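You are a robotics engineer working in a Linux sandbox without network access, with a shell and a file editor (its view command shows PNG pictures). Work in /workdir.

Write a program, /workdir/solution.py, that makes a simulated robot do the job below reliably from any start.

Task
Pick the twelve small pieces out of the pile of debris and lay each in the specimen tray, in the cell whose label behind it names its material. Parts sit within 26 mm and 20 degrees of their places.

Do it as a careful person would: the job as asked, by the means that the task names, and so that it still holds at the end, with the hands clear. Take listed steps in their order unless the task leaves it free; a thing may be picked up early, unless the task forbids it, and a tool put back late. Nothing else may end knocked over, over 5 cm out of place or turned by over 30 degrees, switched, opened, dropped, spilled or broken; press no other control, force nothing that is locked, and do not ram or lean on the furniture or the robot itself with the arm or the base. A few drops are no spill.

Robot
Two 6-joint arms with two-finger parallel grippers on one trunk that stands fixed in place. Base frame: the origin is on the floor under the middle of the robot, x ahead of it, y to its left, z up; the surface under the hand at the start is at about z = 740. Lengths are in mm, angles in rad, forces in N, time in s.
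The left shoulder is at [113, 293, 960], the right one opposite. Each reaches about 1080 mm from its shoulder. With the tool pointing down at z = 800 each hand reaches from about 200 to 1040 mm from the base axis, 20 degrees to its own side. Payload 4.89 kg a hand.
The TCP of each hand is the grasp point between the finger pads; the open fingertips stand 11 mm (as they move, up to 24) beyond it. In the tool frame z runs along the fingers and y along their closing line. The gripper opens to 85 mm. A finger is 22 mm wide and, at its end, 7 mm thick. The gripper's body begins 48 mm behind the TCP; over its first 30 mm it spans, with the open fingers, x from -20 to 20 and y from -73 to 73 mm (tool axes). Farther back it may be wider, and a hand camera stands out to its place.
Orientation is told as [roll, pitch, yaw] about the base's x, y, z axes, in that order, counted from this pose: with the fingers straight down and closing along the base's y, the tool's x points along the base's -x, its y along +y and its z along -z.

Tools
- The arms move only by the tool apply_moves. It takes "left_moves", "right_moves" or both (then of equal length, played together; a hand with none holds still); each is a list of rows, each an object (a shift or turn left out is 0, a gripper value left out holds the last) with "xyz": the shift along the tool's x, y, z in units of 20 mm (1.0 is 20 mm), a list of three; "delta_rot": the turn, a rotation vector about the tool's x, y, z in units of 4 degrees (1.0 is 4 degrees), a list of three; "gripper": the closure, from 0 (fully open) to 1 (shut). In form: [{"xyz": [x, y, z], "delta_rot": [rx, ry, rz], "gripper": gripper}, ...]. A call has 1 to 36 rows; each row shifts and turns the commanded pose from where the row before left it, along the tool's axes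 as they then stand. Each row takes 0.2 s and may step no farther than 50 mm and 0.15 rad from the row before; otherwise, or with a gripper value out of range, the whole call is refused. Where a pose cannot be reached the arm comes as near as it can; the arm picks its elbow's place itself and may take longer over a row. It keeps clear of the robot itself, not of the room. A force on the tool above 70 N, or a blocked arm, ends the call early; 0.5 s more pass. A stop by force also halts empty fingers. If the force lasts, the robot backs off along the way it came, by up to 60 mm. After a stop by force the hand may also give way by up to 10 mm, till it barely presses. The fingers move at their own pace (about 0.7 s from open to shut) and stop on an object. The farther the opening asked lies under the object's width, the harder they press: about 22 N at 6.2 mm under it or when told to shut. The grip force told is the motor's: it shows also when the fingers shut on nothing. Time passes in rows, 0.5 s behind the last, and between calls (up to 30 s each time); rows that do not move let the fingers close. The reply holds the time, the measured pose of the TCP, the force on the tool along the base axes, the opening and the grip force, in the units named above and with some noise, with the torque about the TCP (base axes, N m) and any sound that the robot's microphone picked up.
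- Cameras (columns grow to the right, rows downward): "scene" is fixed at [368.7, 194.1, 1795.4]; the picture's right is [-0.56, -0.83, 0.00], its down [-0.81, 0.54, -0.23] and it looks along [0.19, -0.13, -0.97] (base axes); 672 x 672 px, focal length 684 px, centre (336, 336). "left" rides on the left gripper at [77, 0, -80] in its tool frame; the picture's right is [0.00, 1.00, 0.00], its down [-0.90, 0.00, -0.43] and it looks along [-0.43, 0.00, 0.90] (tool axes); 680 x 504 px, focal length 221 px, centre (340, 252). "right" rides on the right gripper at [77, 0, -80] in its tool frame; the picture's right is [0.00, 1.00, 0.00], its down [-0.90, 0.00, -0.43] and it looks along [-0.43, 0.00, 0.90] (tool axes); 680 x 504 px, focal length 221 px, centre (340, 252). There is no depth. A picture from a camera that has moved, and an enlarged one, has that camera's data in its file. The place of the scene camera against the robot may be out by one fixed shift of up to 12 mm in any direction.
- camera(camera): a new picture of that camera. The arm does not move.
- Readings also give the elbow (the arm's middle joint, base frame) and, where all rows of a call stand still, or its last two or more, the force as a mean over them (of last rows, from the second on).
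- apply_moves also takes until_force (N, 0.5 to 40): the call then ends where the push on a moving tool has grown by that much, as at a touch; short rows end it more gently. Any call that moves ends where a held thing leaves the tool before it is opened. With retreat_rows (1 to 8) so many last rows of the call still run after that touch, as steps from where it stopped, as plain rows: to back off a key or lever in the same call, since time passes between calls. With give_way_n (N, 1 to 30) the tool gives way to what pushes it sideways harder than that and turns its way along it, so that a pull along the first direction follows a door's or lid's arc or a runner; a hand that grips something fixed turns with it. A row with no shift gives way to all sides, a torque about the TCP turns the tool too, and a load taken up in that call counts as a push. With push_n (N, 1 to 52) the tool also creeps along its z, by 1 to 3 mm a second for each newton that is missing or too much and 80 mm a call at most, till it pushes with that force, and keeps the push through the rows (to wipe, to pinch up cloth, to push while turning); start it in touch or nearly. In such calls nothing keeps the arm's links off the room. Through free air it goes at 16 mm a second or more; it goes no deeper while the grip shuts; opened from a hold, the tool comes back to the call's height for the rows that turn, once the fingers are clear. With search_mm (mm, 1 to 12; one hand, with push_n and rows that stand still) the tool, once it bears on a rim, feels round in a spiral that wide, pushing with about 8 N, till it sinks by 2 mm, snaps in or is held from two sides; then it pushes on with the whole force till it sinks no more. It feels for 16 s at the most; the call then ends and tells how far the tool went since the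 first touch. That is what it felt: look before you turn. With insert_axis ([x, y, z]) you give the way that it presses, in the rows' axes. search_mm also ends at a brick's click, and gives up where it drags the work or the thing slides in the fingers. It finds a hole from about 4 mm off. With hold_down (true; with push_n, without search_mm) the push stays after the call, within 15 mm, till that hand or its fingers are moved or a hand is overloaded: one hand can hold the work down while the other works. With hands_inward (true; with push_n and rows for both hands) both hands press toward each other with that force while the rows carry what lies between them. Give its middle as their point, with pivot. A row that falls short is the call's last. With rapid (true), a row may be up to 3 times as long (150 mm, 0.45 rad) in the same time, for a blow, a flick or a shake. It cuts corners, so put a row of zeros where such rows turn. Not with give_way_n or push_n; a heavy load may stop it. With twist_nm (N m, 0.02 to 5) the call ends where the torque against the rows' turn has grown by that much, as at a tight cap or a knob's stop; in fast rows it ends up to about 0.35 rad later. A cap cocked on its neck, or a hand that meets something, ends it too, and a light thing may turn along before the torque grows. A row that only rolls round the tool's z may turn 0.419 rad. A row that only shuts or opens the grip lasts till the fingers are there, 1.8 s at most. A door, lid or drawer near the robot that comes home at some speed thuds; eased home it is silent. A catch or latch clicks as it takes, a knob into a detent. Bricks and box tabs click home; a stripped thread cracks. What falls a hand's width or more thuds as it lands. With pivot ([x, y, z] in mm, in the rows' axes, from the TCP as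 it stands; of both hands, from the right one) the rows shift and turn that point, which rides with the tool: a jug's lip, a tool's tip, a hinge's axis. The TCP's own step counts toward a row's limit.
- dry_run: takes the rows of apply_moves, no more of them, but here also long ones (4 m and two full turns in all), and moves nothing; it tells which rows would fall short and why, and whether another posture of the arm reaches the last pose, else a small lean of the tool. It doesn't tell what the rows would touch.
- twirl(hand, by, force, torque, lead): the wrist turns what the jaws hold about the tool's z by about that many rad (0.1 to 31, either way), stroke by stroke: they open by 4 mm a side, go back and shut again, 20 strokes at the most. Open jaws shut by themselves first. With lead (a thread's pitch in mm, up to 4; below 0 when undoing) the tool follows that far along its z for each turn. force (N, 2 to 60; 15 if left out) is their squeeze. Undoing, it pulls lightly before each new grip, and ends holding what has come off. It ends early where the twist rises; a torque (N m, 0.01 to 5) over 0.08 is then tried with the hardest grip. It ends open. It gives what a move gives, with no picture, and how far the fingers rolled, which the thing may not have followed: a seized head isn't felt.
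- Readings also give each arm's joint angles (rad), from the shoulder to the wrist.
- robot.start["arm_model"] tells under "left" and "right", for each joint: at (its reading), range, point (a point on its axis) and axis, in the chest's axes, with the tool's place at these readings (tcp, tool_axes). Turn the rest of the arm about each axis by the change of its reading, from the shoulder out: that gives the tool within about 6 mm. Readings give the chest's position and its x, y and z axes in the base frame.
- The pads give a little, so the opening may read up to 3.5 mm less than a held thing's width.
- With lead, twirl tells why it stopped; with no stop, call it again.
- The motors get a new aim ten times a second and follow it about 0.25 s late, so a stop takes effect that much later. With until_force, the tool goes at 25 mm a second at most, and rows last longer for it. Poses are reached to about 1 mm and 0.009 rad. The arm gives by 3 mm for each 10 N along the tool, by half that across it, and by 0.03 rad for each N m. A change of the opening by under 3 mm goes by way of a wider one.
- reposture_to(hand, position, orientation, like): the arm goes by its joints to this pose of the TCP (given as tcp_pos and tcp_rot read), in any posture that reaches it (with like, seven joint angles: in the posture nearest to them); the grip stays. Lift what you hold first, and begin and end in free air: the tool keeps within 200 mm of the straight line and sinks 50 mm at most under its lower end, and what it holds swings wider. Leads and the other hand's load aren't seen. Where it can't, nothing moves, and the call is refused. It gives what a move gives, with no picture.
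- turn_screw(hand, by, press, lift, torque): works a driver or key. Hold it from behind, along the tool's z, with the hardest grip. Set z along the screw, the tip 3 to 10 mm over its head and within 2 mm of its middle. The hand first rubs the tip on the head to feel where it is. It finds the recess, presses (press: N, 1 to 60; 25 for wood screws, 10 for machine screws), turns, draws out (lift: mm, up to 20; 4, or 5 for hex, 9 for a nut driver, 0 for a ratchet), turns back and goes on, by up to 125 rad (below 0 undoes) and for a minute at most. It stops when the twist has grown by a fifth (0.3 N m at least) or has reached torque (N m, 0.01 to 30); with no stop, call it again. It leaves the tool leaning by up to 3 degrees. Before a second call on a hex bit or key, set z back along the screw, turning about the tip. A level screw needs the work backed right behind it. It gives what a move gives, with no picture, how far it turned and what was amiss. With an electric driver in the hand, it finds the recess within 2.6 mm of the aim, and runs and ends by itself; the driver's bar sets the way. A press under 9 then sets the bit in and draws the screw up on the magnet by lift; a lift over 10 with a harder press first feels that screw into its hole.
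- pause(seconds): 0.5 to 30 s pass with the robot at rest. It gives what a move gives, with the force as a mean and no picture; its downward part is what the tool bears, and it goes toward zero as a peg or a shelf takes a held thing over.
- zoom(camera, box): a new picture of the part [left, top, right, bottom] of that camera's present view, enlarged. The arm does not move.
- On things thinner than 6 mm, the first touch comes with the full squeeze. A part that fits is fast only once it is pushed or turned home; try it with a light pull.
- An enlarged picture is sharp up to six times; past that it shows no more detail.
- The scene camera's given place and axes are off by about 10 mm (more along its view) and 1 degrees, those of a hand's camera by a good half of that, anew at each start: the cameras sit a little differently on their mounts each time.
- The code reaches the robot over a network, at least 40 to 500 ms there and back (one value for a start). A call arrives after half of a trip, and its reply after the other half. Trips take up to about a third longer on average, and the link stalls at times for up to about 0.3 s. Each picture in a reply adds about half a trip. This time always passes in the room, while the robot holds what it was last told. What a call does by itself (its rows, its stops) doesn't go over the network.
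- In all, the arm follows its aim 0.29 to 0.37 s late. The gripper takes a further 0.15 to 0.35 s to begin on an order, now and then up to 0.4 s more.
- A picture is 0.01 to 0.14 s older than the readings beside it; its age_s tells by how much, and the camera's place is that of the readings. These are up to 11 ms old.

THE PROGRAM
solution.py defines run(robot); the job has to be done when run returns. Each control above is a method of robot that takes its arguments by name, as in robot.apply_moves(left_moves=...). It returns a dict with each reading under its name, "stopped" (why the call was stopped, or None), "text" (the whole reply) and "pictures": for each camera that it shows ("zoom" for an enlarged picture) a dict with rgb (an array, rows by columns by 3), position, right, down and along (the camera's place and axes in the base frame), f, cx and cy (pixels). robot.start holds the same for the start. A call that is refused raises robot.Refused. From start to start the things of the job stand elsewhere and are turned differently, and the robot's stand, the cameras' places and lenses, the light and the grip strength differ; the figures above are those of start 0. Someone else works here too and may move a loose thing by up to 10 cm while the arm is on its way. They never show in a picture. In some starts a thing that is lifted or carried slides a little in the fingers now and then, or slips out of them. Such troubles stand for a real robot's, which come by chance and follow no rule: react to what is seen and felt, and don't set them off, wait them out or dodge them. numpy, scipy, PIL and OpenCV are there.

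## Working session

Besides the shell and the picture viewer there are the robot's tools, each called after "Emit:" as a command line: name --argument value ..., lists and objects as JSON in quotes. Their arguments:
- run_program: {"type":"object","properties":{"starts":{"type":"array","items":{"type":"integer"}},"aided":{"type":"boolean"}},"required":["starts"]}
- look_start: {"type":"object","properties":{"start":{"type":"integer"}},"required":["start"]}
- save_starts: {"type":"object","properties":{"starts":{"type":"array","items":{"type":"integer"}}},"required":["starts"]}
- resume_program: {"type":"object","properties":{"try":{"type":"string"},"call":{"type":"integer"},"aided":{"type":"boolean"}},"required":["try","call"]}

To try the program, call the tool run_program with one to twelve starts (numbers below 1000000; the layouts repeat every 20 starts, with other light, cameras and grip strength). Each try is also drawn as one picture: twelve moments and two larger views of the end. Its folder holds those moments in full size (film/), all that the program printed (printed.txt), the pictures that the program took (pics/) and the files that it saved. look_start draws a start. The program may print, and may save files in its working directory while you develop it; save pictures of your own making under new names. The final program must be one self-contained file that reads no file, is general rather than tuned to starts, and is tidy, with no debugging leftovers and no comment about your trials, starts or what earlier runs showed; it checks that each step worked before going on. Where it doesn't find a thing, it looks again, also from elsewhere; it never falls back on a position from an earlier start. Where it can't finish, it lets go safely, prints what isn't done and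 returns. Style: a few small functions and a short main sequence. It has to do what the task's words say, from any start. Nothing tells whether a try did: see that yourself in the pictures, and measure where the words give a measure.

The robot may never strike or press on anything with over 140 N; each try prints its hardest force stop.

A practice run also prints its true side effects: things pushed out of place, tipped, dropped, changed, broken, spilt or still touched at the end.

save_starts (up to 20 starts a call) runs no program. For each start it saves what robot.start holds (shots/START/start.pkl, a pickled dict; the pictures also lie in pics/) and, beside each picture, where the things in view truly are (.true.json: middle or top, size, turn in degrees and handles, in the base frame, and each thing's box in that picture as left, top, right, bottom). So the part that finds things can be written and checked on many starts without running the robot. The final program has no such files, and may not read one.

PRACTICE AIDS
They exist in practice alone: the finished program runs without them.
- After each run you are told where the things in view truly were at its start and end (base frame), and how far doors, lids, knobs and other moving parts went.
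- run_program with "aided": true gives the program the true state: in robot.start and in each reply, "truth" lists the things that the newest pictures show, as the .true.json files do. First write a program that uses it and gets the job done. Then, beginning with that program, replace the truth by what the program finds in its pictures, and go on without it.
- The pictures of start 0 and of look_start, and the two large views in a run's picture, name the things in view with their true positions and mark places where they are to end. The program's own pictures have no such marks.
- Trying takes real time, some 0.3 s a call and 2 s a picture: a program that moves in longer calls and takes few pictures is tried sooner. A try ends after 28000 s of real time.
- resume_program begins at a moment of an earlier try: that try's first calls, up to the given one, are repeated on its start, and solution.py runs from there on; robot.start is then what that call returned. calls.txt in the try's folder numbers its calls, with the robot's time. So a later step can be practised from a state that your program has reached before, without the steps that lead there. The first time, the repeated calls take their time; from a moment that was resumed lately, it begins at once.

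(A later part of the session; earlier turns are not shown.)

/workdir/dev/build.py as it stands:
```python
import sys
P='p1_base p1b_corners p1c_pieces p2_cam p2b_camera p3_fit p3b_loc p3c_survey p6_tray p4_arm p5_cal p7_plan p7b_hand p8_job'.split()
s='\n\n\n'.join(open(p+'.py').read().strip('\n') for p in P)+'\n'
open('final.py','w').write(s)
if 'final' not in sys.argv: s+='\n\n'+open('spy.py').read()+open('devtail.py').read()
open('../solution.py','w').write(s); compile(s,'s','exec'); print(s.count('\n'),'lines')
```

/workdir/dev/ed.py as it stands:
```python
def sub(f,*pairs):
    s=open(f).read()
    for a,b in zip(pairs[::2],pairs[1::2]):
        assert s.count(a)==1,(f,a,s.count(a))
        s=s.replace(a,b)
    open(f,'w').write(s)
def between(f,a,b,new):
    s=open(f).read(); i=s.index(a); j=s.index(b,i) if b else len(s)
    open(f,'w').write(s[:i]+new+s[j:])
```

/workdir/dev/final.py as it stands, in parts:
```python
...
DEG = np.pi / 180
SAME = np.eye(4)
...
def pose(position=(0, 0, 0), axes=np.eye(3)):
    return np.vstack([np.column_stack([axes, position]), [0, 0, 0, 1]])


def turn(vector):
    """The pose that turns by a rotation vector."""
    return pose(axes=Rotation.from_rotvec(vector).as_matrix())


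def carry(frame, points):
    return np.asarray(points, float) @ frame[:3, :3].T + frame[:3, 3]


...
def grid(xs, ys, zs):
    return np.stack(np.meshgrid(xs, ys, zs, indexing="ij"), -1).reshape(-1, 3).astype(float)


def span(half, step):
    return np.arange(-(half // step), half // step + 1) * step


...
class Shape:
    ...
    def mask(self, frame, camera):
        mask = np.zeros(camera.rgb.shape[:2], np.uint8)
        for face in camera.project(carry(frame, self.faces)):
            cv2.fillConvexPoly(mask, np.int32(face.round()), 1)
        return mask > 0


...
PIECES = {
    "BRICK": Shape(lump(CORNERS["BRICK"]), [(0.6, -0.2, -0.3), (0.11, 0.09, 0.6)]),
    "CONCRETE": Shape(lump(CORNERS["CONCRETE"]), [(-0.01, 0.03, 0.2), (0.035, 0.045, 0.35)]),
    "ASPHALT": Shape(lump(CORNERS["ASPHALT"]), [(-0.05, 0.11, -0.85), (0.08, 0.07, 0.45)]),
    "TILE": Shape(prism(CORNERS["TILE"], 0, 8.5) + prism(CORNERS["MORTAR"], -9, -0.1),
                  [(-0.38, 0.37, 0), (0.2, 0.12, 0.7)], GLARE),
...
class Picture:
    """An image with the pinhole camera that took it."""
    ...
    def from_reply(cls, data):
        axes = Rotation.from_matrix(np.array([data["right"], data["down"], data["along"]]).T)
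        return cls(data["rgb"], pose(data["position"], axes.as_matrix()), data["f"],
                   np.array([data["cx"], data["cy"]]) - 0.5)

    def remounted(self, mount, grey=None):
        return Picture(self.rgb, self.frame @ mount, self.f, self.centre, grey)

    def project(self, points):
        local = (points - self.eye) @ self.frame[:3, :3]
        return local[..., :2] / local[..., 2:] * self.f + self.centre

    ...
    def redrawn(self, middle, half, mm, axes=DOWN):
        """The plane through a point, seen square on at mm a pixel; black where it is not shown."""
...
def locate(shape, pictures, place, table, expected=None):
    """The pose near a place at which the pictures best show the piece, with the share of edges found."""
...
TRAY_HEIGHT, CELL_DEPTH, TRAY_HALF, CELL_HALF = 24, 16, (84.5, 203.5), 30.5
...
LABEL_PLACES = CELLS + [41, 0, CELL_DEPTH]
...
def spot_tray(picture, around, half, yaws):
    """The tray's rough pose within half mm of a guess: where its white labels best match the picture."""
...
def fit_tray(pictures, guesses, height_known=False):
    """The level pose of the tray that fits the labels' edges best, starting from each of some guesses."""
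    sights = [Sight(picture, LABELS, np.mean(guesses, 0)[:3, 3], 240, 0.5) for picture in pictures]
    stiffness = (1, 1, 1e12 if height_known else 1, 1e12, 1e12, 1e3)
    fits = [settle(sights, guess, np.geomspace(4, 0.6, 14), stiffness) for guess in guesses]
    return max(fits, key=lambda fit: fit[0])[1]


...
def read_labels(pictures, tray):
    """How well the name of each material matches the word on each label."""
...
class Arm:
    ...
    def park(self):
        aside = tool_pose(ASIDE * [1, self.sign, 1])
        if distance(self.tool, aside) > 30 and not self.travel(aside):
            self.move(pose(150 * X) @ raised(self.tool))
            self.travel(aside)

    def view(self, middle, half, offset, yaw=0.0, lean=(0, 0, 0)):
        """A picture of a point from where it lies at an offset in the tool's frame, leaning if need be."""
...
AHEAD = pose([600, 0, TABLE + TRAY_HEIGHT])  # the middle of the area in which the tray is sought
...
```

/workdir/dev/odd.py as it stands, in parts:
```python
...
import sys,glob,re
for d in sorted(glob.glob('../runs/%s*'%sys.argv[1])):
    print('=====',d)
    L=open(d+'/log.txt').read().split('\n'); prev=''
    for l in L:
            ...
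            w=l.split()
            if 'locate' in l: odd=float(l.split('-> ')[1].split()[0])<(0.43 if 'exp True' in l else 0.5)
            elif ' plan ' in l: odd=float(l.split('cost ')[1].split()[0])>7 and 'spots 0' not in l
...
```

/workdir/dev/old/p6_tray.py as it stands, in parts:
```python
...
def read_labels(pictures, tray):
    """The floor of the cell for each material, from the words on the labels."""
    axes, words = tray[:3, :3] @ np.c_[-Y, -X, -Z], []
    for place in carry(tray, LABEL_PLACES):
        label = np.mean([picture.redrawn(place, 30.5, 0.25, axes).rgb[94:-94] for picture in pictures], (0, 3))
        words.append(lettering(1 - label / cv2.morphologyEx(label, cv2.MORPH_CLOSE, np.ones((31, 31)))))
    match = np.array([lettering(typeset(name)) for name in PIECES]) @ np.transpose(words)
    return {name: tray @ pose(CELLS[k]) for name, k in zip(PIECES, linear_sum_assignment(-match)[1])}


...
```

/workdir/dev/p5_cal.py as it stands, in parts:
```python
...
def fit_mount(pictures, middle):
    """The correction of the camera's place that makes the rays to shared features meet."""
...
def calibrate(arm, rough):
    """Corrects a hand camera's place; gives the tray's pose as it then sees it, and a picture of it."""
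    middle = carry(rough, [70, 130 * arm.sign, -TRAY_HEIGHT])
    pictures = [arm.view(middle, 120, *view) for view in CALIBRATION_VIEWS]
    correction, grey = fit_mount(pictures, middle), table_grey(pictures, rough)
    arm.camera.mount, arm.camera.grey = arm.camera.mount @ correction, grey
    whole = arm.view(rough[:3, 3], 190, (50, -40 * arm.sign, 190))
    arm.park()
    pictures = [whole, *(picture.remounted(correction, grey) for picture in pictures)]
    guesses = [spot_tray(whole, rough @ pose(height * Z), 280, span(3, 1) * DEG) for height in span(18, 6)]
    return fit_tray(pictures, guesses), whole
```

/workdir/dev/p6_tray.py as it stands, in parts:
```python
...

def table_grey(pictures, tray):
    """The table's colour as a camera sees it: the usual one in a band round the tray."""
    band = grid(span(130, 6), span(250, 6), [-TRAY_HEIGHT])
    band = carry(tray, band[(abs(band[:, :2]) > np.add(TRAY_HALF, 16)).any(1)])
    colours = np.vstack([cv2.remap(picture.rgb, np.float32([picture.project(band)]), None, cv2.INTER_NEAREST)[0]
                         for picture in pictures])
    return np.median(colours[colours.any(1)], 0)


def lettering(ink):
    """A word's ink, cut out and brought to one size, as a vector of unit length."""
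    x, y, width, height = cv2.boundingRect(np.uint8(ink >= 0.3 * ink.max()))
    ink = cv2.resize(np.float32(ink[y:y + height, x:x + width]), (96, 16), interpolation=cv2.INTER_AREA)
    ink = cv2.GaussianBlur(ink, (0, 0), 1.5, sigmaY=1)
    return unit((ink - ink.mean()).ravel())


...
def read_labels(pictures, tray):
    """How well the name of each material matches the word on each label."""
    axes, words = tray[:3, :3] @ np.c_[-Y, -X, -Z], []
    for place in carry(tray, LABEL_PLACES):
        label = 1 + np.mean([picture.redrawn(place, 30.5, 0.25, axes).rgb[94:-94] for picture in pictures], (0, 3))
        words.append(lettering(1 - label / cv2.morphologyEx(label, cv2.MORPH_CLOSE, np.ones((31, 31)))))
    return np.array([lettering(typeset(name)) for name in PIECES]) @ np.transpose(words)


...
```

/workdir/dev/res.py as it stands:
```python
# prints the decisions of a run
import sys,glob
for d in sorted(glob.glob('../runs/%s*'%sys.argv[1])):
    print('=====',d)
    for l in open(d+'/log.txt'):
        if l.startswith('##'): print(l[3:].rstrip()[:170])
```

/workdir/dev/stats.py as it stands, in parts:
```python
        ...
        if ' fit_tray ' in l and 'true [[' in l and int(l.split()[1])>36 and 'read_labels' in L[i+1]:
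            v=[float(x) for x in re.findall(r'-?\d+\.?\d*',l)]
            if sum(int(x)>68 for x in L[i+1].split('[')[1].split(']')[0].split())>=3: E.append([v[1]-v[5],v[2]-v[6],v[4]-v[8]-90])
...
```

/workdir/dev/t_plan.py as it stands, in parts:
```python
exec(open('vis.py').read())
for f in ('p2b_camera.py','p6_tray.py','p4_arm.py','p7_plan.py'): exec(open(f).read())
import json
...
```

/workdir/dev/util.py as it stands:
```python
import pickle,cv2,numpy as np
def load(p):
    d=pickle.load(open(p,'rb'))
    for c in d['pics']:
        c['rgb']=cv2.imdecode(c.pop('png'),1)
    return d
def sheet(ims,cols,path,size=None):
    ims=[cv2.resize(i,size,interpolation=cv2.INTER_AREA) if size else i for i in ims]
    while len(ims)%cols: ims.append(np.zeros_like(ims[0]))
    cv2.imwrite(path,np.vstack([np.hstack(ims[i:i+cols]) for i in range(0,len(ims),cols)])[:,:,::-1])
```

View /workdir/dev/a.png

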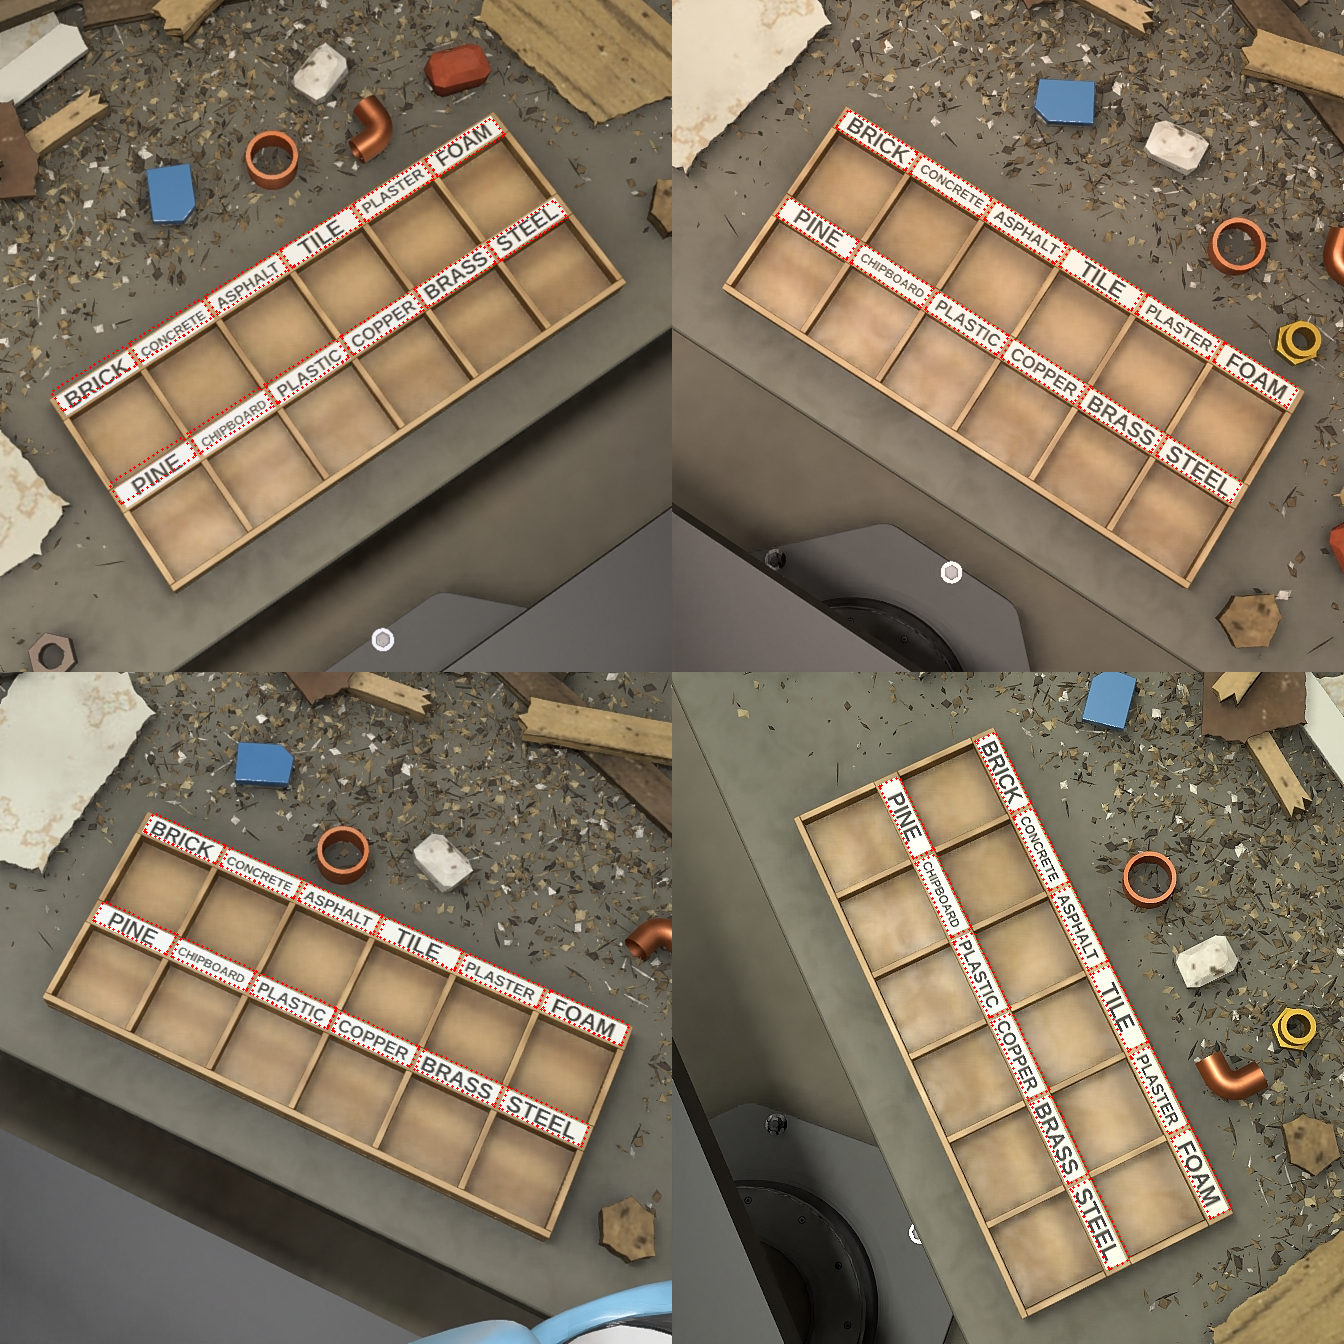

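```bash
cd /workdir/dev; export OMP_NUM_THREADS=1 OPENBLAS_NUM_THREADS=1; cat > t_g.py <<'E'
from util import *
from final import *
np.set_printoptions(precision=2,suppress=True,linewidth=200)
import sys
for s in (101,203,305,407,512,613,715,816,918,1019,1120,1222):
    d=load(f'../runs/016_start{s}/data.pkl'); P=d['pics']
    wide=Picture.from_reply(P[0]); rough=spot_tray(wide,AHEAD,600,span(88,2)*DEG)
    z=Picture.from_reply(P[13]).remounted(SAME,d['cams']['scene'][1])
    seen=fit_tray([z],[rough])
    G=[pose(x*X)@rough@turn(y*DEG*Z) for x in(-3,0,3) for y in (-1,0,1)]
    s2=fit_tray([z],G)
    for F in (seen,s2): print(s,F[:3,3]-rough[:3,3],round(np.arctan2(F[1,0],F[0,0])/DEG,2),(100*np.diag(read_labels([z],F))).astype(int))
    z2=Picture.from_reply(P[14]).remounted(*d['cams']['scene'])
    T=d['tray']; F=fit_tray([z2],[T],True); print('    ',(100*np.diag(read_labels([z2],F))).astype(int), P[14]['cam'], P[13]['cam'])
E
python t_g.py
```

```text
101 [-3.36 -0.99  0.76] 1.07 [ 3 15 20 -4 19 -6 11  5 22 14 17 26]
101 [-3.32 -1.01  0.6 ] 1.07 [ 3 15 21 -4 19 -6 11  5 22 14 17 26]
     [ 2 16 21 -4 19 -4 11  5 22 15 17 28] scene scene
203 [-1.81  1.11  0.65] -0.29 [94 87 88 94 89 85 92 81 89 93 85 91]
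203 [-1.81  1.11  0.63] -0.29 [94 87 88 94 89 86 92 81 89 93 85 91]
     [93 91 89 94 88 86 94 80 89 93 85 93] scene scene
305 [-1.75  4.99 20.82] -0.67 [46 26 41 93 43  2 93 81 89 48 44 92]
305 [-1.75  4.99 20.82] -0.67 [46 26 41 93 43  2 93 81 89 48 44 92]
     [65 90 89 93 25  0 93 79 90 49 33 48] scene scene
407 [-2.22  0.15  7.08] -1.12 [95 86 88 94 88 87 93 74 90 90 86 92]
407 [-2.34  0.19  6.44] -1.19 [95 86 88 94 88 87 93 74 90 93 85 92]
     [95 86 88 94 87 87 94 70 89 90 85 92] scene scene
512 [-1.46 -0.61 10.56] -0.15 [ 3 17 86 94 89 86 12 18 91 91 86 91]
512 [-1.8  -0.65  8.4 ] -0.44 [ 6 15 31 -1 27 -2 19  7 27 24  9 25]
     [ 3 15 31 94 88 86 12 17 90 92 86 92] scene scene
613 [ 0.23 -0.84  7.26] 0.29 [95 89 89 96 91 87 93 79 91 91 86 92]
613 [ 0.23 -0.85  7.05] 0.3 [95 90 89 95 91 86 93 79 91 92 86 94]
     [95 87 90 95 91 87 93 74 91 92 86 95] scene scene
715 [-2.53 -1.33 11.36] 0.07 [95 86 89 95 90 86 93 82 92 93 86 94]
715 [-2.5  -1.23  9.52] 0.12 [13 15 38 94 91 87 94 80 91 92 87 94]
     [11 15 29 94 92 85 94 78 90 93 86 94] scene scene
816 [-1.79 -1.1   0.45] -0.18 [ 7 14 28  0 23 -4 21  5 26 16 15 25]
816 [-1.79 -1.1   0.44] -0.18 [ 7 14 28  0 23 -4 21  5 26 16 15 25]
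     [94 91 90 94 19 -8 93 77 89 92 31 20] scene scene
918 [-2.61 -2.01 11.26] -0.61 [95 87 89 94 91 86 93 84 91 94 86 92]
918 [-2.57 -1.96 11.07] -0.61 [95 87 89 94 91 86 93 84 91 94 85 91]
     [93 88 89 93 91 86 93 83 90 94 85 91] scene scene
1019 [-2.41 -0.2   5.  ] -0.42 [94 85 89 94 87 86 92 69 91 90 85 92]
1019 [-2.38 -0.2   4.88] -0.42 [94 85 89 94 87 86 91 69 91 90 87 92]
     [93 85 90 93 89 86 92 72 91 89 86 93] scene scene
1120 [-2.39 -0.22  5.8 ] -0.47 [94 87 87 94 88 84 93 77 90 92 86 90]
1120 [-2.39 -0.22  5.79] -0.47 [94 87 87 94 88 84 93 77 92 92 86 90]
     [95 88 87 94 87 85 92 76 92 88 86 90] scene scene
1222 [-1.35  0.96  0.42] 0.05 [95 87 90 93 92 85 93 79 89 92 86 93]
1222 [-1.23  0.99  0.07] 0.05 [95 87 89 93 91 86 92 78 89 92 86 92]
     [95 90 89 94 90 86 93 76 90 93 86 94] scene scene
```

```bash
cd /workdir/dev; export OMP_NUM_THREADS=1 OPENBLAS_NUM_THREADS=1; cat > t_g2.py <<'E'
from util import *
from final import *
np.set_printoptions(precision=2,suppress=True,linewidth=200)
ims=[]
for s in (101,816,512,305,203):
    d=load(f'../runs/016_start{s}/data.pkl'); P=d['pics']
    z2=Picture.from_reply(P[14]).remounted(*d['cams']['scene'])
    T=d['tray']; F=fit_tray([z2],[T],True)
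    axes=F[:3,:3]@np.c_[-Y,-X,-Z]
    for place in carry(F,LABEL_PLACES)[[0,1,4,5,7,11]]:
        im=z2.redrawn(place,36,0.25,axes).rgb[92:-92].copy()
        cv2.rectangle(im,(22,24),(266,80),(0,0,255),1); ims.append(im)
sheet(ims,6,'a.png')
E
python t_g2.py
```

```text
(no output)
```

View /workdir/dev/a.png

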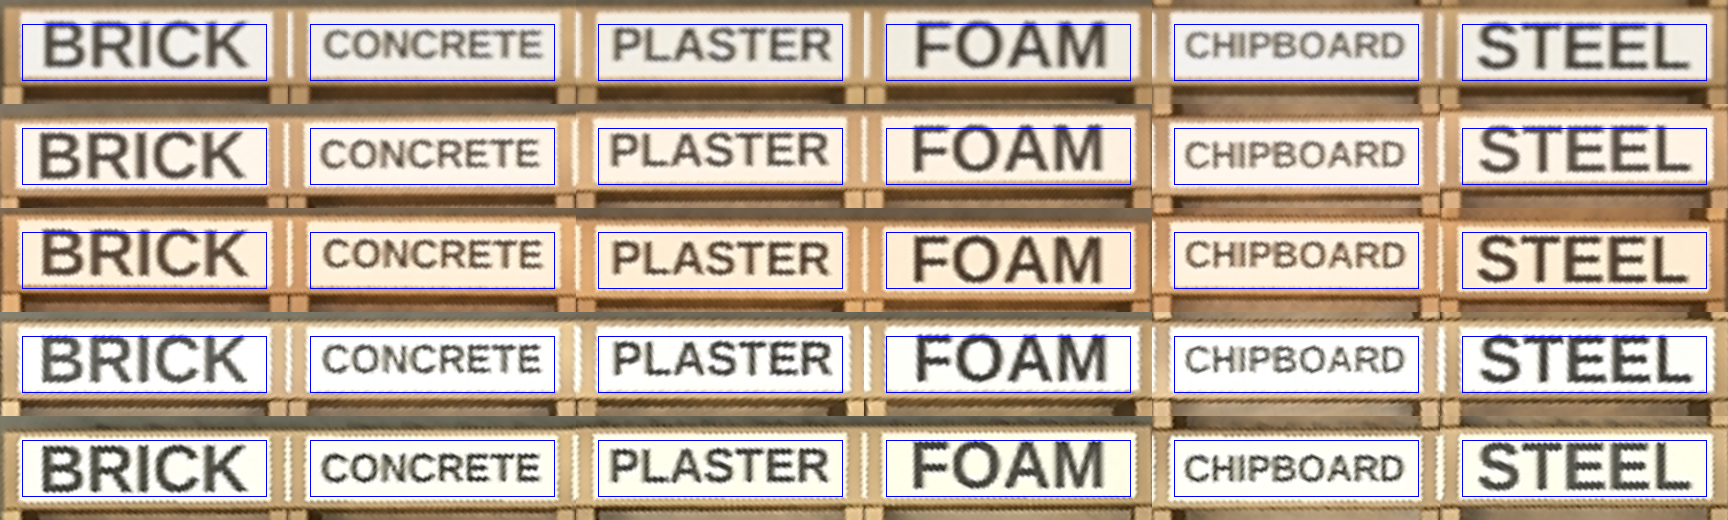

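```bash
cd /workdir/dev; export OMP_NUM_THREADS=1 OPENBLAS_NUM_THREADS=1; cat > t_g3.py <<'E'
from util import *
from final import *
import glob
np.set_printoptions(precision=3,suppress=True,linewidth=200)
def samples(pictures,pts):
    c=np.vstack([cv2.remap(p.rgb,np.float32([p.project(pts)]),None,cv2.INTER_NEAREST)[0] for p in pictures]); return c[c.any(1)]
def chroma(c): return np.diff(np.log(np.float32(c)+8),axis=-1)
def grey2(pictures,tray,m=16):
    band = grid(span(140, 6), span(260, 6), [-TRAY_HEIGHT])
    band = carry(tray, band[(abs(band[:, :2]) > np.add(TRAY_HALF, m)).any(1)])
    c=samples(pictures,band); h=chroma(c)
    near=cKDTree(h).query_ball_point(h[::10],0.03)
    best=max(near,key=len)
    return np.median(c[best],0),len(best)/len(c)
R=[]
for f in sorted(glob.glob('../runs/01[346]_*/data.pkl')):
    d=load(f); P=d['pics']
    if 'cams' not in d: continue
    wide=Picture.from_reply(P[0]); rough=spot_tray(wide,AHEAD,600,span(88,2)*DEG)
    out=[]
    for cam,idx in(('scene',[0]),('left',range(1,7)),('right',range(7,13))):
        if any(P[i]['cam']!=cam for i in idx): print('skip');continue
        pics=[Picture.from_reply(P[i]) for i in idx]
        g,sh=grey2(pics,rough)
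        pm=[p.remounted(d['cams'][cam][0]) for p in pics]
        w=samples(pm,carry(d['tray'],(LABEL_PLACES[:,None]+grid([-6.5,6.5],span(28,2),[0])).reshape(-1,3)))
        w=np.median(w[w.sum(1)>np.median(w.sum(1))*.9],0)
        old=d['cams'][cam][1]
        R.append(np.r_[chroma(old)-chroma(w),chroma(g)-chroma(w),np.log(g.sum()/old.sum()),sh,w.max()])
        print(f[8:-9],cam,old,g,R[-1])
R=np.array(R); k=R[:,-1]<250
print(np.median(R[k],0),R[k].std(0))
E
python t_g3.py
```

```text
013_start17 scene [102.   99.   87.5] [101.  99.  88.] [ -0.028  -0.063  -0.019  -0.058  -0.002   0.77  255.   ]
013_start17 left [83.5 82.  67. ] [86. 83. 69.] [  0.001  -0.058  -0.015  -0.043   0.023   0.515 219.   ]
013_start17 right [76. 66. 55.] [88. 83. 72.] [ -0.094  -0.096  -0.021  -0.064   0.21    0.465 239.   ]
013_start2 scene [117. 111.  94.] [116. 110.  93.] [ -0.049  -0.115  -0.05   -0.117  -0.009   0.774 255.   ]
013_start2 left [89. 85. 71.] [91. 88. 74.] [ -0.013  -0.062  -0.002  -0.057   0.032   0.65  239.   ]
013_start2 right [78. 74. 62.] [82. 80. 69.] [ -0.031  -0.075  -0.006  -0.05    0.076   0.613 233.   ]
013_start4 scene [114. 105.  91.] [113. 104.  91.] [  0.033  -0.029   0.033  -0.02   -0.006   0.817 203.   ]
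013_start4 left [84. 79. 68.] [86. 80. 70.] [ -0.011  -0.06   -0.022  -0.045   0.021   0.662 222.   ]
013_start4 right [86. 82. 72.] [87. 85. 75.] [  0.003  -0.039   0.025  -0.035   0.029   0.636 213.   ]
013_start9 scene [109. 107.  90.] [110. 107.  91.] [ -0.017  -0.109  -0.026  -0.099   0.007   0.693 255.   ]
013_start9 left [83. 79. 67.] [82. 78. 66.] [ -0.015  -0.047  -0.015  -0.049  -0.013   0.659 228.   ]
013_start9 right [73. 70. 59.] [72. 71. 61.] [ -0.033  -0.073  -0.008  -0.056   0.01    0.639 203.   ]
014_start10 scene [124. 110.  88.] [122. 108.  86.] [ -0.112  -0.115  -0.114  -0.119  -0.019   0.795 255.   ]
014_start10 left [90. 83. 67.] [90. 83. 68.] [ -0.025  -0.061  -0.025  -0.048   0.004   0.689 221.   ]
014_start10 right [80. 80. 68.] [85. 86. 75.] [ -0.041  -0.088  -0.03   -0.066   0.076   0.608 240.   ]
014_start11 scene [99. 92. 81.] [99. 92. 81.] [ -0.013  -0.045  -0.013  -0.045   0.      0.725 237.   ]
014_start11 left [83. 79. 69.] [82. 79. 69.] [ -0.01   -0.04    0.001  -0.04   -0.004   0.603 228.   ]
014_start11 right [86.  78.5 65. ] [93. 87. 75.] [ -0.043  -0.076  -0.022  -0.042   0.105   0.619 249.   ]
014_start14 scene [109. 107.  95.] [109. 106.  94.] [ -0.017  -0.091  -0.026  -0.092  -0.006   0.778 255.   ]
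014_start14 left [83. 80. 68.] [87. 84. 70.] [ -0.016  -0.043  -0.014  -0.061   0.042   0.655 219.   ]
014_start14 right [83. 78. 64.] [85. 82. 68.] [ -0.039  -0.074  -0.016  -0.065   0.043   0.607 229.   ]
014_start17 scene [102.  99.  87.] [102.  99.  88.] [ -0.028  -0.07   -0.028  -0.06    0.003   0.771 255.   ]
014_start17 left [83. 82. 67.] [85. 82. 68.] [  0.011  -0.068  -0.011  -0.055   0.013   0.518 219.   ]
014_start17 right [76. 66. 55.] [88. 83. 73.] [ -0.094  -0.096  -0.02   -0.051   0.214   0.456 237.   ]
014_start6 scene [96. 97. 90.] [95. 97. 90.] [  0.018  -0.032   0.027  -0.032  -0.004   0.776 245.   ]
014_start6 left [84. 82. 74.] [86. 86. 79.] [ -0.026  -0.067  -0.004  -0.051   0.045   0.603 226.   ]
014_start6 right [75. 76. 72.] [79.  82.  79.5] [ -0.028  -0.066  -0.006  -0.045   0.076   0.595 227.   ]
014_start8 scene [109.  104.   89.5] [107. 103.  89.] [ -0.012  -0.054  -0.004  -0.05   -0.012   0.812 247.   ]
014_start8 left [108.  85.  64.] [106.  83.  63.] [ -0.117  -0.061  -0.121  -0.053  -0.02    0.61  255.   ]
014_start8 right [81. 73. 60.] [80. 75. 63.] [ -0.055  -0.067  -0.019  -0.048   0.019   0.552 225.   ]
016_start101 scene [119. 111.  95.] [119. 111.  96.] [ -0.021  -0.084  -0.021  -0.074   0.003   0.738 224.   ]
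016_start101 left [102.  92.  72.] [104.  95.  76.] [ -0.088  -0.118  -0.076  -0.099   0.033   0.497 255.   ]
016_start101 right [92. 70. 52.] [95. 87. 69.] [ -0.213  -0.161  -0.045  -0.108   0.159   0.401 249.   ]
016_start1019 scene [106. 104.  92.] [105.5 104.   92. ] [ -0.018  -0.051  -0.013  -0.051  -0.002   0.769 255.   ]
016_start1019 left [89. 85. 73.] [91. 87. 76.] [ -0.009  -0.06   -0.008  -0.044   0.028   0.678 238.   ]
016_start1019 right [74. 68. 59.] [85. 81. 72.] [ -0.038  -0.069  -0.006  -0.049   0.169   0.57  234.   ]
016_start1120 scene [93. 88. 77.] [92. 88. 76.] [ -0.006  -0.048   0.004  -0.059  -0.008   0.763 241.   ]
016_start1120 left [78. 74. 61.] [83. 79. 66.] [ -0.018  -0.069  -0.016  -0.058   0.068   0.609 201.   ]
016_start1120 right [81. 77. 65.] [85. 83. 72.] [ -0.037  -0.085  -0.013  -0.061   0.073   0.629 224.   ]
016_start1222 scene [114. 110.  97.] [113. 109.  97.] [ -0.014  -0.085  -0.014  -0.076  -0.006   0.718 253.   ]
016_start1222 left [102.   91.5  75. ] [108.  98.  82.] [ -0.089  -0.097  -0.079  -0.079   0.07    0.601 255.   ]
016_start1222 right [85. 79. 66.] [91. 87. 75.] [ -0.071  -0.112  -0.045  -0.085   0.095   0.55  238.   ]
016_start203 scene [125. 122. 104.] [124. 121. 103.] [ -0.023  -0.122  -0.023  -0.123  -0.009   0.796 255.   ]
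016_start203 left [87. 83. 71.] [94. 92. 78.] [ -0.026  -0.065  -0.003  -0.074   0.091   0.645 227.   ]
016_start203 right [83. 79. 66.] [92. 92. 78.] [ -0.045  -0.092   0.     -0.081   0.139   0.618 245.   ]
016_start305 scene [131. 127. 111.] [129. 126. 110.] [ -0.029  -0.111  -0.022  -0.112  -0.011   0.827 255.   ]
016_start305 left [80. 79. 68.] [86. 85. 74.] [ -0.011  -0.066  -0.011  -0.056   0.076   0.652 215.   ]
016_start305 right [91. 87. 74.] [103. 101.  89.] [ -0.034  -0.108  -0.011  -0.077   0.151   0.646 254.   ]
016_start407 scene [125. 119. 102.] [124. 117. 101.] [ -0.003  -0.095  -0.012  -0.088  -0.012   0.832 255.   ]
016_start407 left [103. 100.  83.] [109. 104.  87.] [ -0.004  -0.09   -0.021  -0.084   0.048   0.637 255.   ]
016_start407 right [102.  97.  78.] [109. 105.  88.] [ -0.047  -0.177  -0.035  -0.14    0.086   0.661 255.   ]
016_start512 scene [127. 109.  87.] [126. 108.  86.] [ -0.1    -0.108  -0.102  -0.11   -0.009   0.769 255.   ]
016_start512 left [97. 96. 82.] [95. 94. 81.] [ -0.045  -0.089  -0.045  -0.081  -0.018   0.694 251.   ]
016_start512 right [99. 89. 70.] [104.  95.  76.] [ -0.09   -0.117  -0.076  -0.103   0.064   0.678 255.   ]
016_start613 scene [113. 112. 100.] [112. 110.  98.] [  0.015  -0.053   0.006  -0.055  -0.016   0.825 255.   ]
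016_start613 left [79. 84. 76.] [78. 82. 75.] [  0.013  -0.061   0.003  -0.051  -0.017   0.59  232.   ]
016_start613 right [72. 74. 65.] [75. 77. 70.] [ -0.006  -0.081  -0.007  -0.051   0.051   0.582 223.   ]
016_start715 scene [110. 104.  88.] [109. 103.  87.] [ -0.012  -0.072  -0.012  -0.074  -0.01    0.796 244.   ]
016_start715 left [93. 89. 76.] [94. 90. 78.] [ -0.019  -0.063  -0.019  -0.049   0.015   0.681 228.   ]
016_start715 right [95. 85. 66.] [109. 100.  82.] [ -0.094  -0.128  -0.072  -0.082   0.168   0.573 255.   ]
016_start816 scene [129. 117.  99.] [128. 116.  98.] [ -0.053  -0.09   -0.054  -0.092  -0.009   0.827 255.   ]
016_start816 left [95. 90. 78.] [98. 93. 81.] [ -0.025  -0.078  -0.023  -0.074   0.034   0.739 234.   ]
016_start816 right [101.  91.  76.] [114. 105.  92.] [ -0.096  -0.141  -0.077  -0.099   0.149   0.674 255.   ]
016_start918 scene [119. 111.  96.] [119. 111.  95.] [ -0.046  -0.067  -0.046  -0.076  -0.003   0.804 255.   ]
016_start918 left [102.  96.  81.] [102.  95.  81.] [ -0.052  -0.085  -0.062  -0.075  -0.004   0.687 255.   ]
016_start918 right [78. 76. 66.] [92. 91. 82.] [ -0.036  -0.11   -0.022  -0.079   0.186   0.646 236.   ]
[ -0.02   -0.067  -0.013  -0.051   0.033   0.633 228.5  ] [ 0.039  0.024  0.016  0.016  0.063  0.092 12.095]
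```

```bash
cd /workdir/dev; export OMP_NUM_THREADS=1 OPENBLAS_NUM_THREADS=1; nproc; free -g; python - <<'E'
from ed import *
between('p6_tray.py','def table_grey','def lettering','''def table_grey(pictures, tray):
    """The table's colour as a camera sees it: that of the commonest hue in a band round the tray."""
    band = grid(span(140, 6), span(260, 6), [-TRAY_HEIGHT])
    band = carry(tray, band[(abs(band[:, :2]) > np.add(TRAY_HALF, 16)).any(1)])
    colours = np.vstack([cv2.remap(picture.rgb, np.float32([picture.project(band)]), None, cv2.INTER_NEAREST)[0]
                         for picture in pictures])
    colours = colours[colours.any(1)]
    hues = np.diff(np.log(colours + 8.0))
    return np.median(colours[max(cKDTree(hues).query_ball_point(hues[::10], 0.03), key=len)], 0)


''')
sub('p6_tray.py','''        label = 1 + np.mean([picture.redrawn(place, 30.5, 0.25, axes).rgb[94:-94] for picture in pictures], (0, 3))
        words.append(lettering(1 - label / cv2.morphologyEx(label, cv2.MORPH_CLOSE, np.ones((31, 31)))))
''','''        label = np.mean([picture.redrawn(place, 30.5, 0.25, axes).rgb[94:-94] for picture in pictures], (0, 3))
        label = 1 + np.pad(label, [(0, 0), (50, 50)])
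        words.append(lettering(1 - label / cv2.morphologyEx(label, cv2.MORPH_CLOSE, np.ones((1, 49)))))
''')
sub('p5_cal.py','''    correction, grey = fit_mount(pictures, middle), table_grey(pictures, rough)
    arm.camera.mount, arm.camera.grey = arm.camera.mount @ correction, grey
    whole = arm.view(rough[:3, 3], 190, (50, -40 * arm.sign, 190))
    arm.park()
    pictures = [whole, *(picture.remounted(correction, grey) for picture in pictures)]
    guesses = [spot_tray(whole, rough @ pose(height * Z), 280, span(3, 1) * DEG) for height in span(18, 6)]
    return fit_tray(pictures, guesses), whole
''' if False else '''    correction, grey = fit_mount(pictures, middle), table_grey(pictures, rough)
    arm.camera.mount, arm.camera.grey = arm.camera.mount @ correction, grey
    whole = arm.view(rough[:3, 3], 190, (50, -40 * arm.sign, 190))
    arm.park()
    pictures = [whole, *(picture.remounted(correction, grey) for picture in pictures)]
''','''    whole = arm.view(rough[:3, 3], 190, (50, -40 * arm.sign, 190))
    arm.park()
    correction, grey = fit_mount(pictures, middle), table_grey([whole, *pictures], rough)
    arm.camera.mount, arm.camera.grey = arm.camera.mount @ correction, grey
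    whole, *_ = pictures = [picture.remounted(correction, grey) for picture in (whole, *pictures)]
''')
E
python build.py; python t_g.py | awk 'NR%3==0'
```

```text
1
               total        used        free      shared  buff/cache   available
Mem:               3           0           1           0           2           3
Swap:              0           0           0
1143 lines
     [90 83 89 88 88 82 89 77 89 93 84 91] scene scene
     [93 90 89 94 87 86 94 79 89 93 85 93] scene scene
     [95 90 89 92 88 85 93 80 90 93 86 92] scene scene
     [95 77 88 93 84 87 94 70 88 90 85 91] scene scene
     [50 81 89 94 91 86 91 79 91 92 86 89] scene scene
     [95 84 90 92 89 87 93 73 90 91 85 92] scene scene
     [93 82 88 93 91 85 93 77 88 92 86 92] scene scene
     [94 88 89 93 90 81 93 77 89 92 85 87] scene scene
     [93 86 88 93 91 86 93 83 88 91 85 91] scene scene
     [94 82 90 92 87 85 92 69 90 91 86 92] scene scene
     [95 86 88 94 88 86 92 75 91 91 84 90] scene scene
     [95 83 89 93 88 86 93 76 90 92 86 91] scene scene
```

```bash
cd /workdir/dev; export OMP_NUM_THREADS=1 OPENBLAS_NUM_THREADS=1; cat > t_re.py <<'E'
# re-runs the logged close looks with the present code
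from util import *
from final import *
import glob,re,sys
out=[]
for dd in sorted(g for a in sys.argv[2:] for g in glob.glob('../runs/%s*'%a)):
    d=load(dd+'/data.pkl'); P=d['pics']
    wide=Picture.from_reply(P[0]); rough=spot_tray(wide,AHEAD,600,span(88,2)*DEG)
    grey={cam:table_grey([Picture.from_reply(P[i]) for i in idx],rough) for cam,idx in(('left',range(1,7)),('right',range(7,13)))}
    T=d['tray']; seen=set()
    for l in open(dd+'/log.txt'):
        if ' locate ' not in l: continue
        w=l.split(); n=int(w[1]); name=w[3]; v=[float(x) for x in re.findall(r'-?\d+\.?\d*',l)]
        place=np.array(v[1:4]); old=v[4]; pos=np.array(v[5:8]); exp='exp True' in l
        key=(name,*np.round(place[:2]/15))
        if key in seen and dd.endswith('t101'): continue
        seen.add(key)
        ps=[p for p in P if p['n']<=n][-2:]
        pics=[Picture.from_reply(p).remounted(d['cams'][p['cam']][0],grey[p['cam']]) for p in ps]
        e=pose(place)@turn(v[8]*DEG*Z) if exp and v[9]<5 else None
        sh,F=locate(PIECES[name],pics,place,T[2,3]-24,e)
        cols=[]
        for p in pics:
            view=p.redrawn(F[:3,3],40,0.5); m=cv2.erode(np.uint8(PIECES[name].mask(F,view)),np.ones((5,5)))>0
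            c=view.colours(cv2.GaussianBlur(np.float32(view.rgb),(0,0),1.1))[m]; cols.append(c[::10])
        out.append(dict(run=dd[8:],n=n,name=name,old=old,new=sh,F=F,oldpos=pos,exp=exp,cols=cols,cam=ps[0]['cam'],grey=grey[ps[0]['cam']]))
        print(dd[8:],n,name,ps[0]['cam'],exp,old,round(sh,2),round(np.linalg.norm(F[:3,3]-pos),1),flush=True)
    pickle.dump(out,open(sys.argv[1],'wb'))
E
timeout 570 python t_re.py re101.pkl 016_start101/ > o0.txt; cat o0.txt | awk '$7>0.33||$6>0.33'; wc -l o0.txt
```

```text
0 o0.txtTraceback (most recent call last):
  File "/workdir/dev/t_re.py", line 7, in <module>
    d=load(dd+'/data.pkl'); P=d['pics']
  File "/workdir/dev/util.py", line 3, in load
    d=pickle.load(open(p,'rb'))
                  ~~~~^^^^^^^^
NotADirectoryError: [Errno 20] Not a directory: '../runs/016_start101/calls.txt/data.pkl'
```

```bash
cd /workdir/dev; export OMP_NUM_THREADS=1 OPENBLAS_NUM_THREADS=1; sed -i "s#glob.glob('../runs/%s\*'%a)#glob.glob('../runs/%s'%a)#" t_re.py; timeout 570 python t_re.py re101.pkl 016_start101 > o0.txt; cat o0.txt | awk '$7>0.36||$6>0.36'; wc -l o0.txt
```

```text
016_start101 43 BRICK right False 0.49 0.62 0.0
016_start101 47 BRICK right False 0.54 0.69 0.1
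016_start101 69 BRICK left True 0.6 0.59 0.1
016_start101 80 CONCRETE left False 0.6 0.62 0.0
016_start101 101 CONCRETE left True 0.51 0.51 0.0
016_start101 112 ASPHALT right False 0.51 0.64 0.0
016_start101 133 ASPHALT right True 0.45 0.48 0.1
016_start101 144 TILE right False 0.59 0.6 0.1
016_start101 165 TILE right True 0.54 0.55 0.1
016_start101 176 PLASTER right False 0.34 0.68 0.1
016_start101 278 FOAM left False 0.68 0.69 0.1
016_start101 299 FOAM right True 0.32 0.58 0.0
016_start101 308 FOAM right False 0.31 0.58 0.0
016_start101 344 PINE left False 0.69 0.69 0.0
016_start101 367 PINE left True 0.51 0.51 0.1
016_start101 378 CHIPBOARD right False 0.32 0.61 0.1
016_start101 482 PLASTIC right False 0.45 0.57 0.1
016_start101 513 PLASTIC right True 0.46 0.57 0.0
016_start101 524 COPPER right False 0.5 0.71 0.0
016_start101 549 COPPER right True 0.53 0.52 0.1
016_start101 562 BRASS right False 0.51 0.64 0.0
016_start101 587 BRASS right True 0.54 0.62 0.1
016_start101 600 STEEL left False 0.66 0.67 0.1
016_start101 621 STEEL right True 0.26 0.61 0.1
016_start101 750 TILE right True 0.52 0.53 0.1
016_start101 761 PLASTER right False 0.33 0.66 0.0
016_start101 906 CHIPBOARD right False 0.32 0.6 0.1
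016_start101 1356 CHIPBOARD left False 0.27 0.41 11.2
138 o0.txt
```

```bash
cd /workdir/dev; export OMP_NUM_THREADS=1 OPENBLAS_NUM_THREADS=1; (python t_re.py re016.pkl 016_start203 016_start305 016_start407 016_start512 016_start613 016_start715 016_start816 016_start918 016_start1019 016_start1120 016_start1222 > o1.txt 2>&1 &) ; for r in 203 305 407 512 613 715 816 918 1019 1120 1222; do echo $r; python res.py 016_start$r | awk '/plan BRASS/{p=1} /sort BRASS/{p=0} p' | grep -E "plan|pick|lower|locate"; done
```

```text
203
343 plan BRASS spots 0 cost 0.2 left lean 0/0 w 34.6 gap 12 d 5.0 start [588.  -4. 771.] end [351.  -0. 780.] 0s
349 pick False w 25.1/34.6 err [0.1 0.  3.3] 0s
358 locate BRASS at [588.  -4. 754.] exp True -> 0.62 [587.4  -4.  753.6] yaw -6 tilt 0 1s
358 plan BRASS spots 0 cost 0.2 right lean 0/0 w 34.6 gap 12 d 5.0 start [588.  -4. 772.] end [351.  -0. 780.] 0s
363 pick True w 30.4/34.6 err [-0.  -1.2  0.2] 0s
369 lower w 30.4 err [-0.2  1.6  0.1] 0s
377 locate BRASS at [351.  -0. 762.] exp True -> 0.68 [350.2   1.1 761.4] yaw 0 tilt 0 1s
305
368 plan BRASS spots 0 cost 0.2 right lean 0/0 w 34.6 gap 12 d 5.0 start [ 501. -259.  772.] end [ 501. -100.  780.] 0s
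373 pick True w 30.3/34.6 err [-1.4 -1.2 -1. ] 0s
379 lower w 30.3 err [1.3 1.4 1.6] 0s
387 locate BRASS at [ 502. -100.  762.] exp True -> 0.67 [503.5 -98.6 762.6] yaw 180 tilt 0 2s
407
341 plan BRASS spots 0 cost 0.2 right lean 0/0 w 34.6 gap 12 d 5.0 start [ 497. -250.  781.] end [401.  -1. 779.] 0s
346 pick False w 25.9/34.6 err [1.2 0.7 3. ] 0s
354 locate BRASS at [ 497. -250.  763.] exp True -> 0.71 [ 497.2 -248.4  763. ] yaw -21 tilt 0 2s
354 plan BRASS spots 0 cost 0.2 right lean 0/0 w 34.6 gap 12 d 5.0 start [ 497. -248.  781.] end [401.  -1. 779.] 0s
359 pick True w 30.3/34.6 err [ 0.6  0.3 -0. ] 0s
365 lower w 30.3 err [ 0.2 -0.1  0.8] 0s
373 locate BRASS at [401.  -1. 761.] exp True -> 0.69 [401.2  -0.8 761.7] yaw 60 tilt 0 2s
512
362 plan BRASS spots 0 cost 0.8 right lean 16/15 w 34.6 gap 12 d 3.5 start [ 570. -366.  773.] end [ 357. -250.  780.] 0s
367 pick True w 30.4/34.6 err [-0.5 -0.3 -0.3] 0s
373 lower w 30.4 err [0.2 0.  2.2] 0s
381 locate BRASS at [ 352. -250.  762.] exp True -> 0.65 [ 352.1 -250.5  762. ] yaw 1 tilt 0 2s
613
336 plan BRASS spots 0 cost 1.3 right lean 15/15 w 34.6 gap 12 d 3.5 start [ 338. -302.  773.] end [ 356. -150.  781.] 0s
341 pick True w 30.5/34.6 err [-0.3  0.1 -0.9] 0s
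347 lower w 30.5 err [0.  0.  2.3] 0s
355 locate BRASS at [ 351. -150.  762.] exp True -> 0.66 [ 350.8 -150.7  762. ] yaw 0 tilt 0 1s
715
338 plan BRASS spots 0 cost 0.2 right lean 0/0 w 34.6 gap 12 d 5.0 start [ 722. -326.  781.] end [ 602. -101.  780.] 0s
343 pick False w 24.6/34.6 err [ 0.2 -0.7  2.6] 0s
351 locate BRASS at [ 722. -326.  763.] exp True -> 0.71 [ 721.6 -327.1  763.2] yaw 20 tilt 0 1s
351 plan BRASS spots 0 cost 0.2 right lean 0/0 w 34.6 gap 12 d 5.0 start [ 722. -327.  781.] end [ 601. -101.  780.] 0s
356 pick True w 30.4/34.6 err [-0.2 -0.2 -1. ] 0s
362 lower w 30.4 err [-0.2  0.4  1. ] 0s
370 locate BRASS at [ 601. -101.  762.] exp True -> 0.61 [ 601.3 -100.4  762.1] yaw -1 tilt 0 1s
816
376 plan BRASS spots 0 cost 0.2 right lean 0/0 w 34.6 gap 12 d 5.0 start [ 516. -132.  772.] end [351. -50. 780.] 0s
381 pick True w 30.3/34.6 err [ 0.1 -1.2 -2.3] 0s
388 lower w 30.3 err [0.6 1.2 0.8] 0s
397 locate BRASS at [352. -50. 762.] exp True -> 0.64 [351.9 -48.8 762. ] yaw 59 tilt 0 2s
918
338 plan BRASS spots 0 cost 0.2 right lean 0/0 w 34.6 gap 12 d 5.0 start [ 768. -319.  781.] end [ 651. -150.  780.] 0s
343 pick True w 30.6/34.6 err [ 0.7  0.4 -0.1] 0s
349 lower w 30.6 err [ 0.9 -0.4  1. ] 0s
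357 locate BRASS at [ 651. -150.  762.] exp True -> 0.68 [ 651.4 -150.5  762. ] yaw 0 tilt 0 1s
1019
353 plan BRASS spots 0 cost 1.2 right lean 14/30 w 34.6 gap 12 d 5.0 start [ 460. -344.  778.] end [402. -92. 778.] 0s
358 pick True w 30.2/34.6 err [-1.   1.4  0.5] 0s
364 lower w 30.2 err [ 0.5 -0.1  0.9] 0s
372 locate BRASS at [397. -99. 762.] exp True -> 0.66 [397.2 -99.1 762.9] yaw 1 tilt 0 2s
1120
345 plan BRASS spots 0 cost 0.2 left lean 0/0 w 34.6 gap 12 d 5.0 start [ 587. -230.  780.] end [402. -51. 780.] 0s
351 pick True w 30.4/34.6 err [ 1.7 -0.7  1. ] 0s
358 lower w 30.4 err [ 1.4 -0.5 -0.6] 0s
368 locate BRASS at [402. -51. 762.] exp True -> 0.67 [403.8 -51.5 761.1] yaw -1 tilt 0 2s
1222
337 plan BRASS spots 0 cost 1.3 right lean 15/15 w 34.6 gap 12 d 3.5 start [ 357. -480.  773.] end [ 304. -146.  781.] 0s
342 pick True w 30.4/34.6 err [-0.3  0.6  0.5] 0s
348 lower w 30.4 err [-1.2  1.   0.2] 0s
356 locate BRASS at [ 301. -151.  762.] exp True -> 0.65 [ 299.9 -149.7  762.2] yaw 1 tilt 0 1s
```

```bash
cd /workdir/dev; export OMP_NUM_THREADS=1 OPENBLAS_NUM_THREADS=1; grep -l "still_there.*False" ../runs/01[3-6]*/log.txt; grep -h "bring False" ../runs/01[3-6]*/log.txt | head; grep -h -o "sound[^']*'" ../runs/01[3-6]*/log.txt | sort | uniq -c; ls ../shots/3 ../shots/3/pics; python - <<'E'
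import json,glob,re,numpy as np
t=json.load(open(glob.glob('../shots/3/pics/*scene.true.json')[0]))
print(type(t), t if isinstance(t,dict) and len(str(t))<300 else [x['name'] for x in (t if isinstance(t,list) else t['things'])])
E
cat ../runs/016_start203/printed.txt | head -20; grep -n "^34[3-9] " ../runs/016_start203/log.txt | cut -c1-220
```

```text
../shots/3:
pics
start.pkl

../shots/3/pics:
000_left.json
000_left.png
000_left.true.json
000_right.json
000_right.png
000_right.true.json
000_scene.json
000_scene.png
000_scene.true.json
<class 'dict'> ['brick lump', 'concrete lump', 'asphalt lump', 'tile shard', 'plaster chunk', 'insulation chunk', 'pine stub', 'chipboard corner', 'waste pipe ring', 'copper elbow', 'brass fitting', 'rusty nut', 'plasterboard slab', 'old slat', 'plywood slab', 'long pine slat']
All twelve pieces lie in their cells.
559:343 pic 149 {'camera': 'right', 'box': [312, 96, 571, 287]} ('x',)
562:344 apply_moves right 19 {} t 709.6 [381.4, -562.7, 1129.0] [0.002, 0.0, 0.002] F [0.0, 0.0, -0.5] w 85.1 0.0 None []
563:345 dry_run every row is in reach
565:346 apply_moves left 19 {} t 714.9 [588.3, -4.5, 835.2] [0.002, 0.0, -0.099] F [0.0, 0.2, 0.1] w 47.2 0.0 None []
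566:347 pic 150 {'camera': 'left', 'box': [261, 189, 414, 303]} ('x',)
569:348 apply_moves left 16 {'until_force': 5} t 719.2 [588.0, -4.1, 773.0] [0.002, 0.0, -0.108] F [-0.5, 0.0, 0.1] w 47.2 0.0 None []
570:349 apply_moves left 1 {} t 721.1 [588.0, -4.1, 774.8] [0.002, -0.001, -0.108] F [-0.5, 1.1, 4.8] w 25.1 41.7 None []
```

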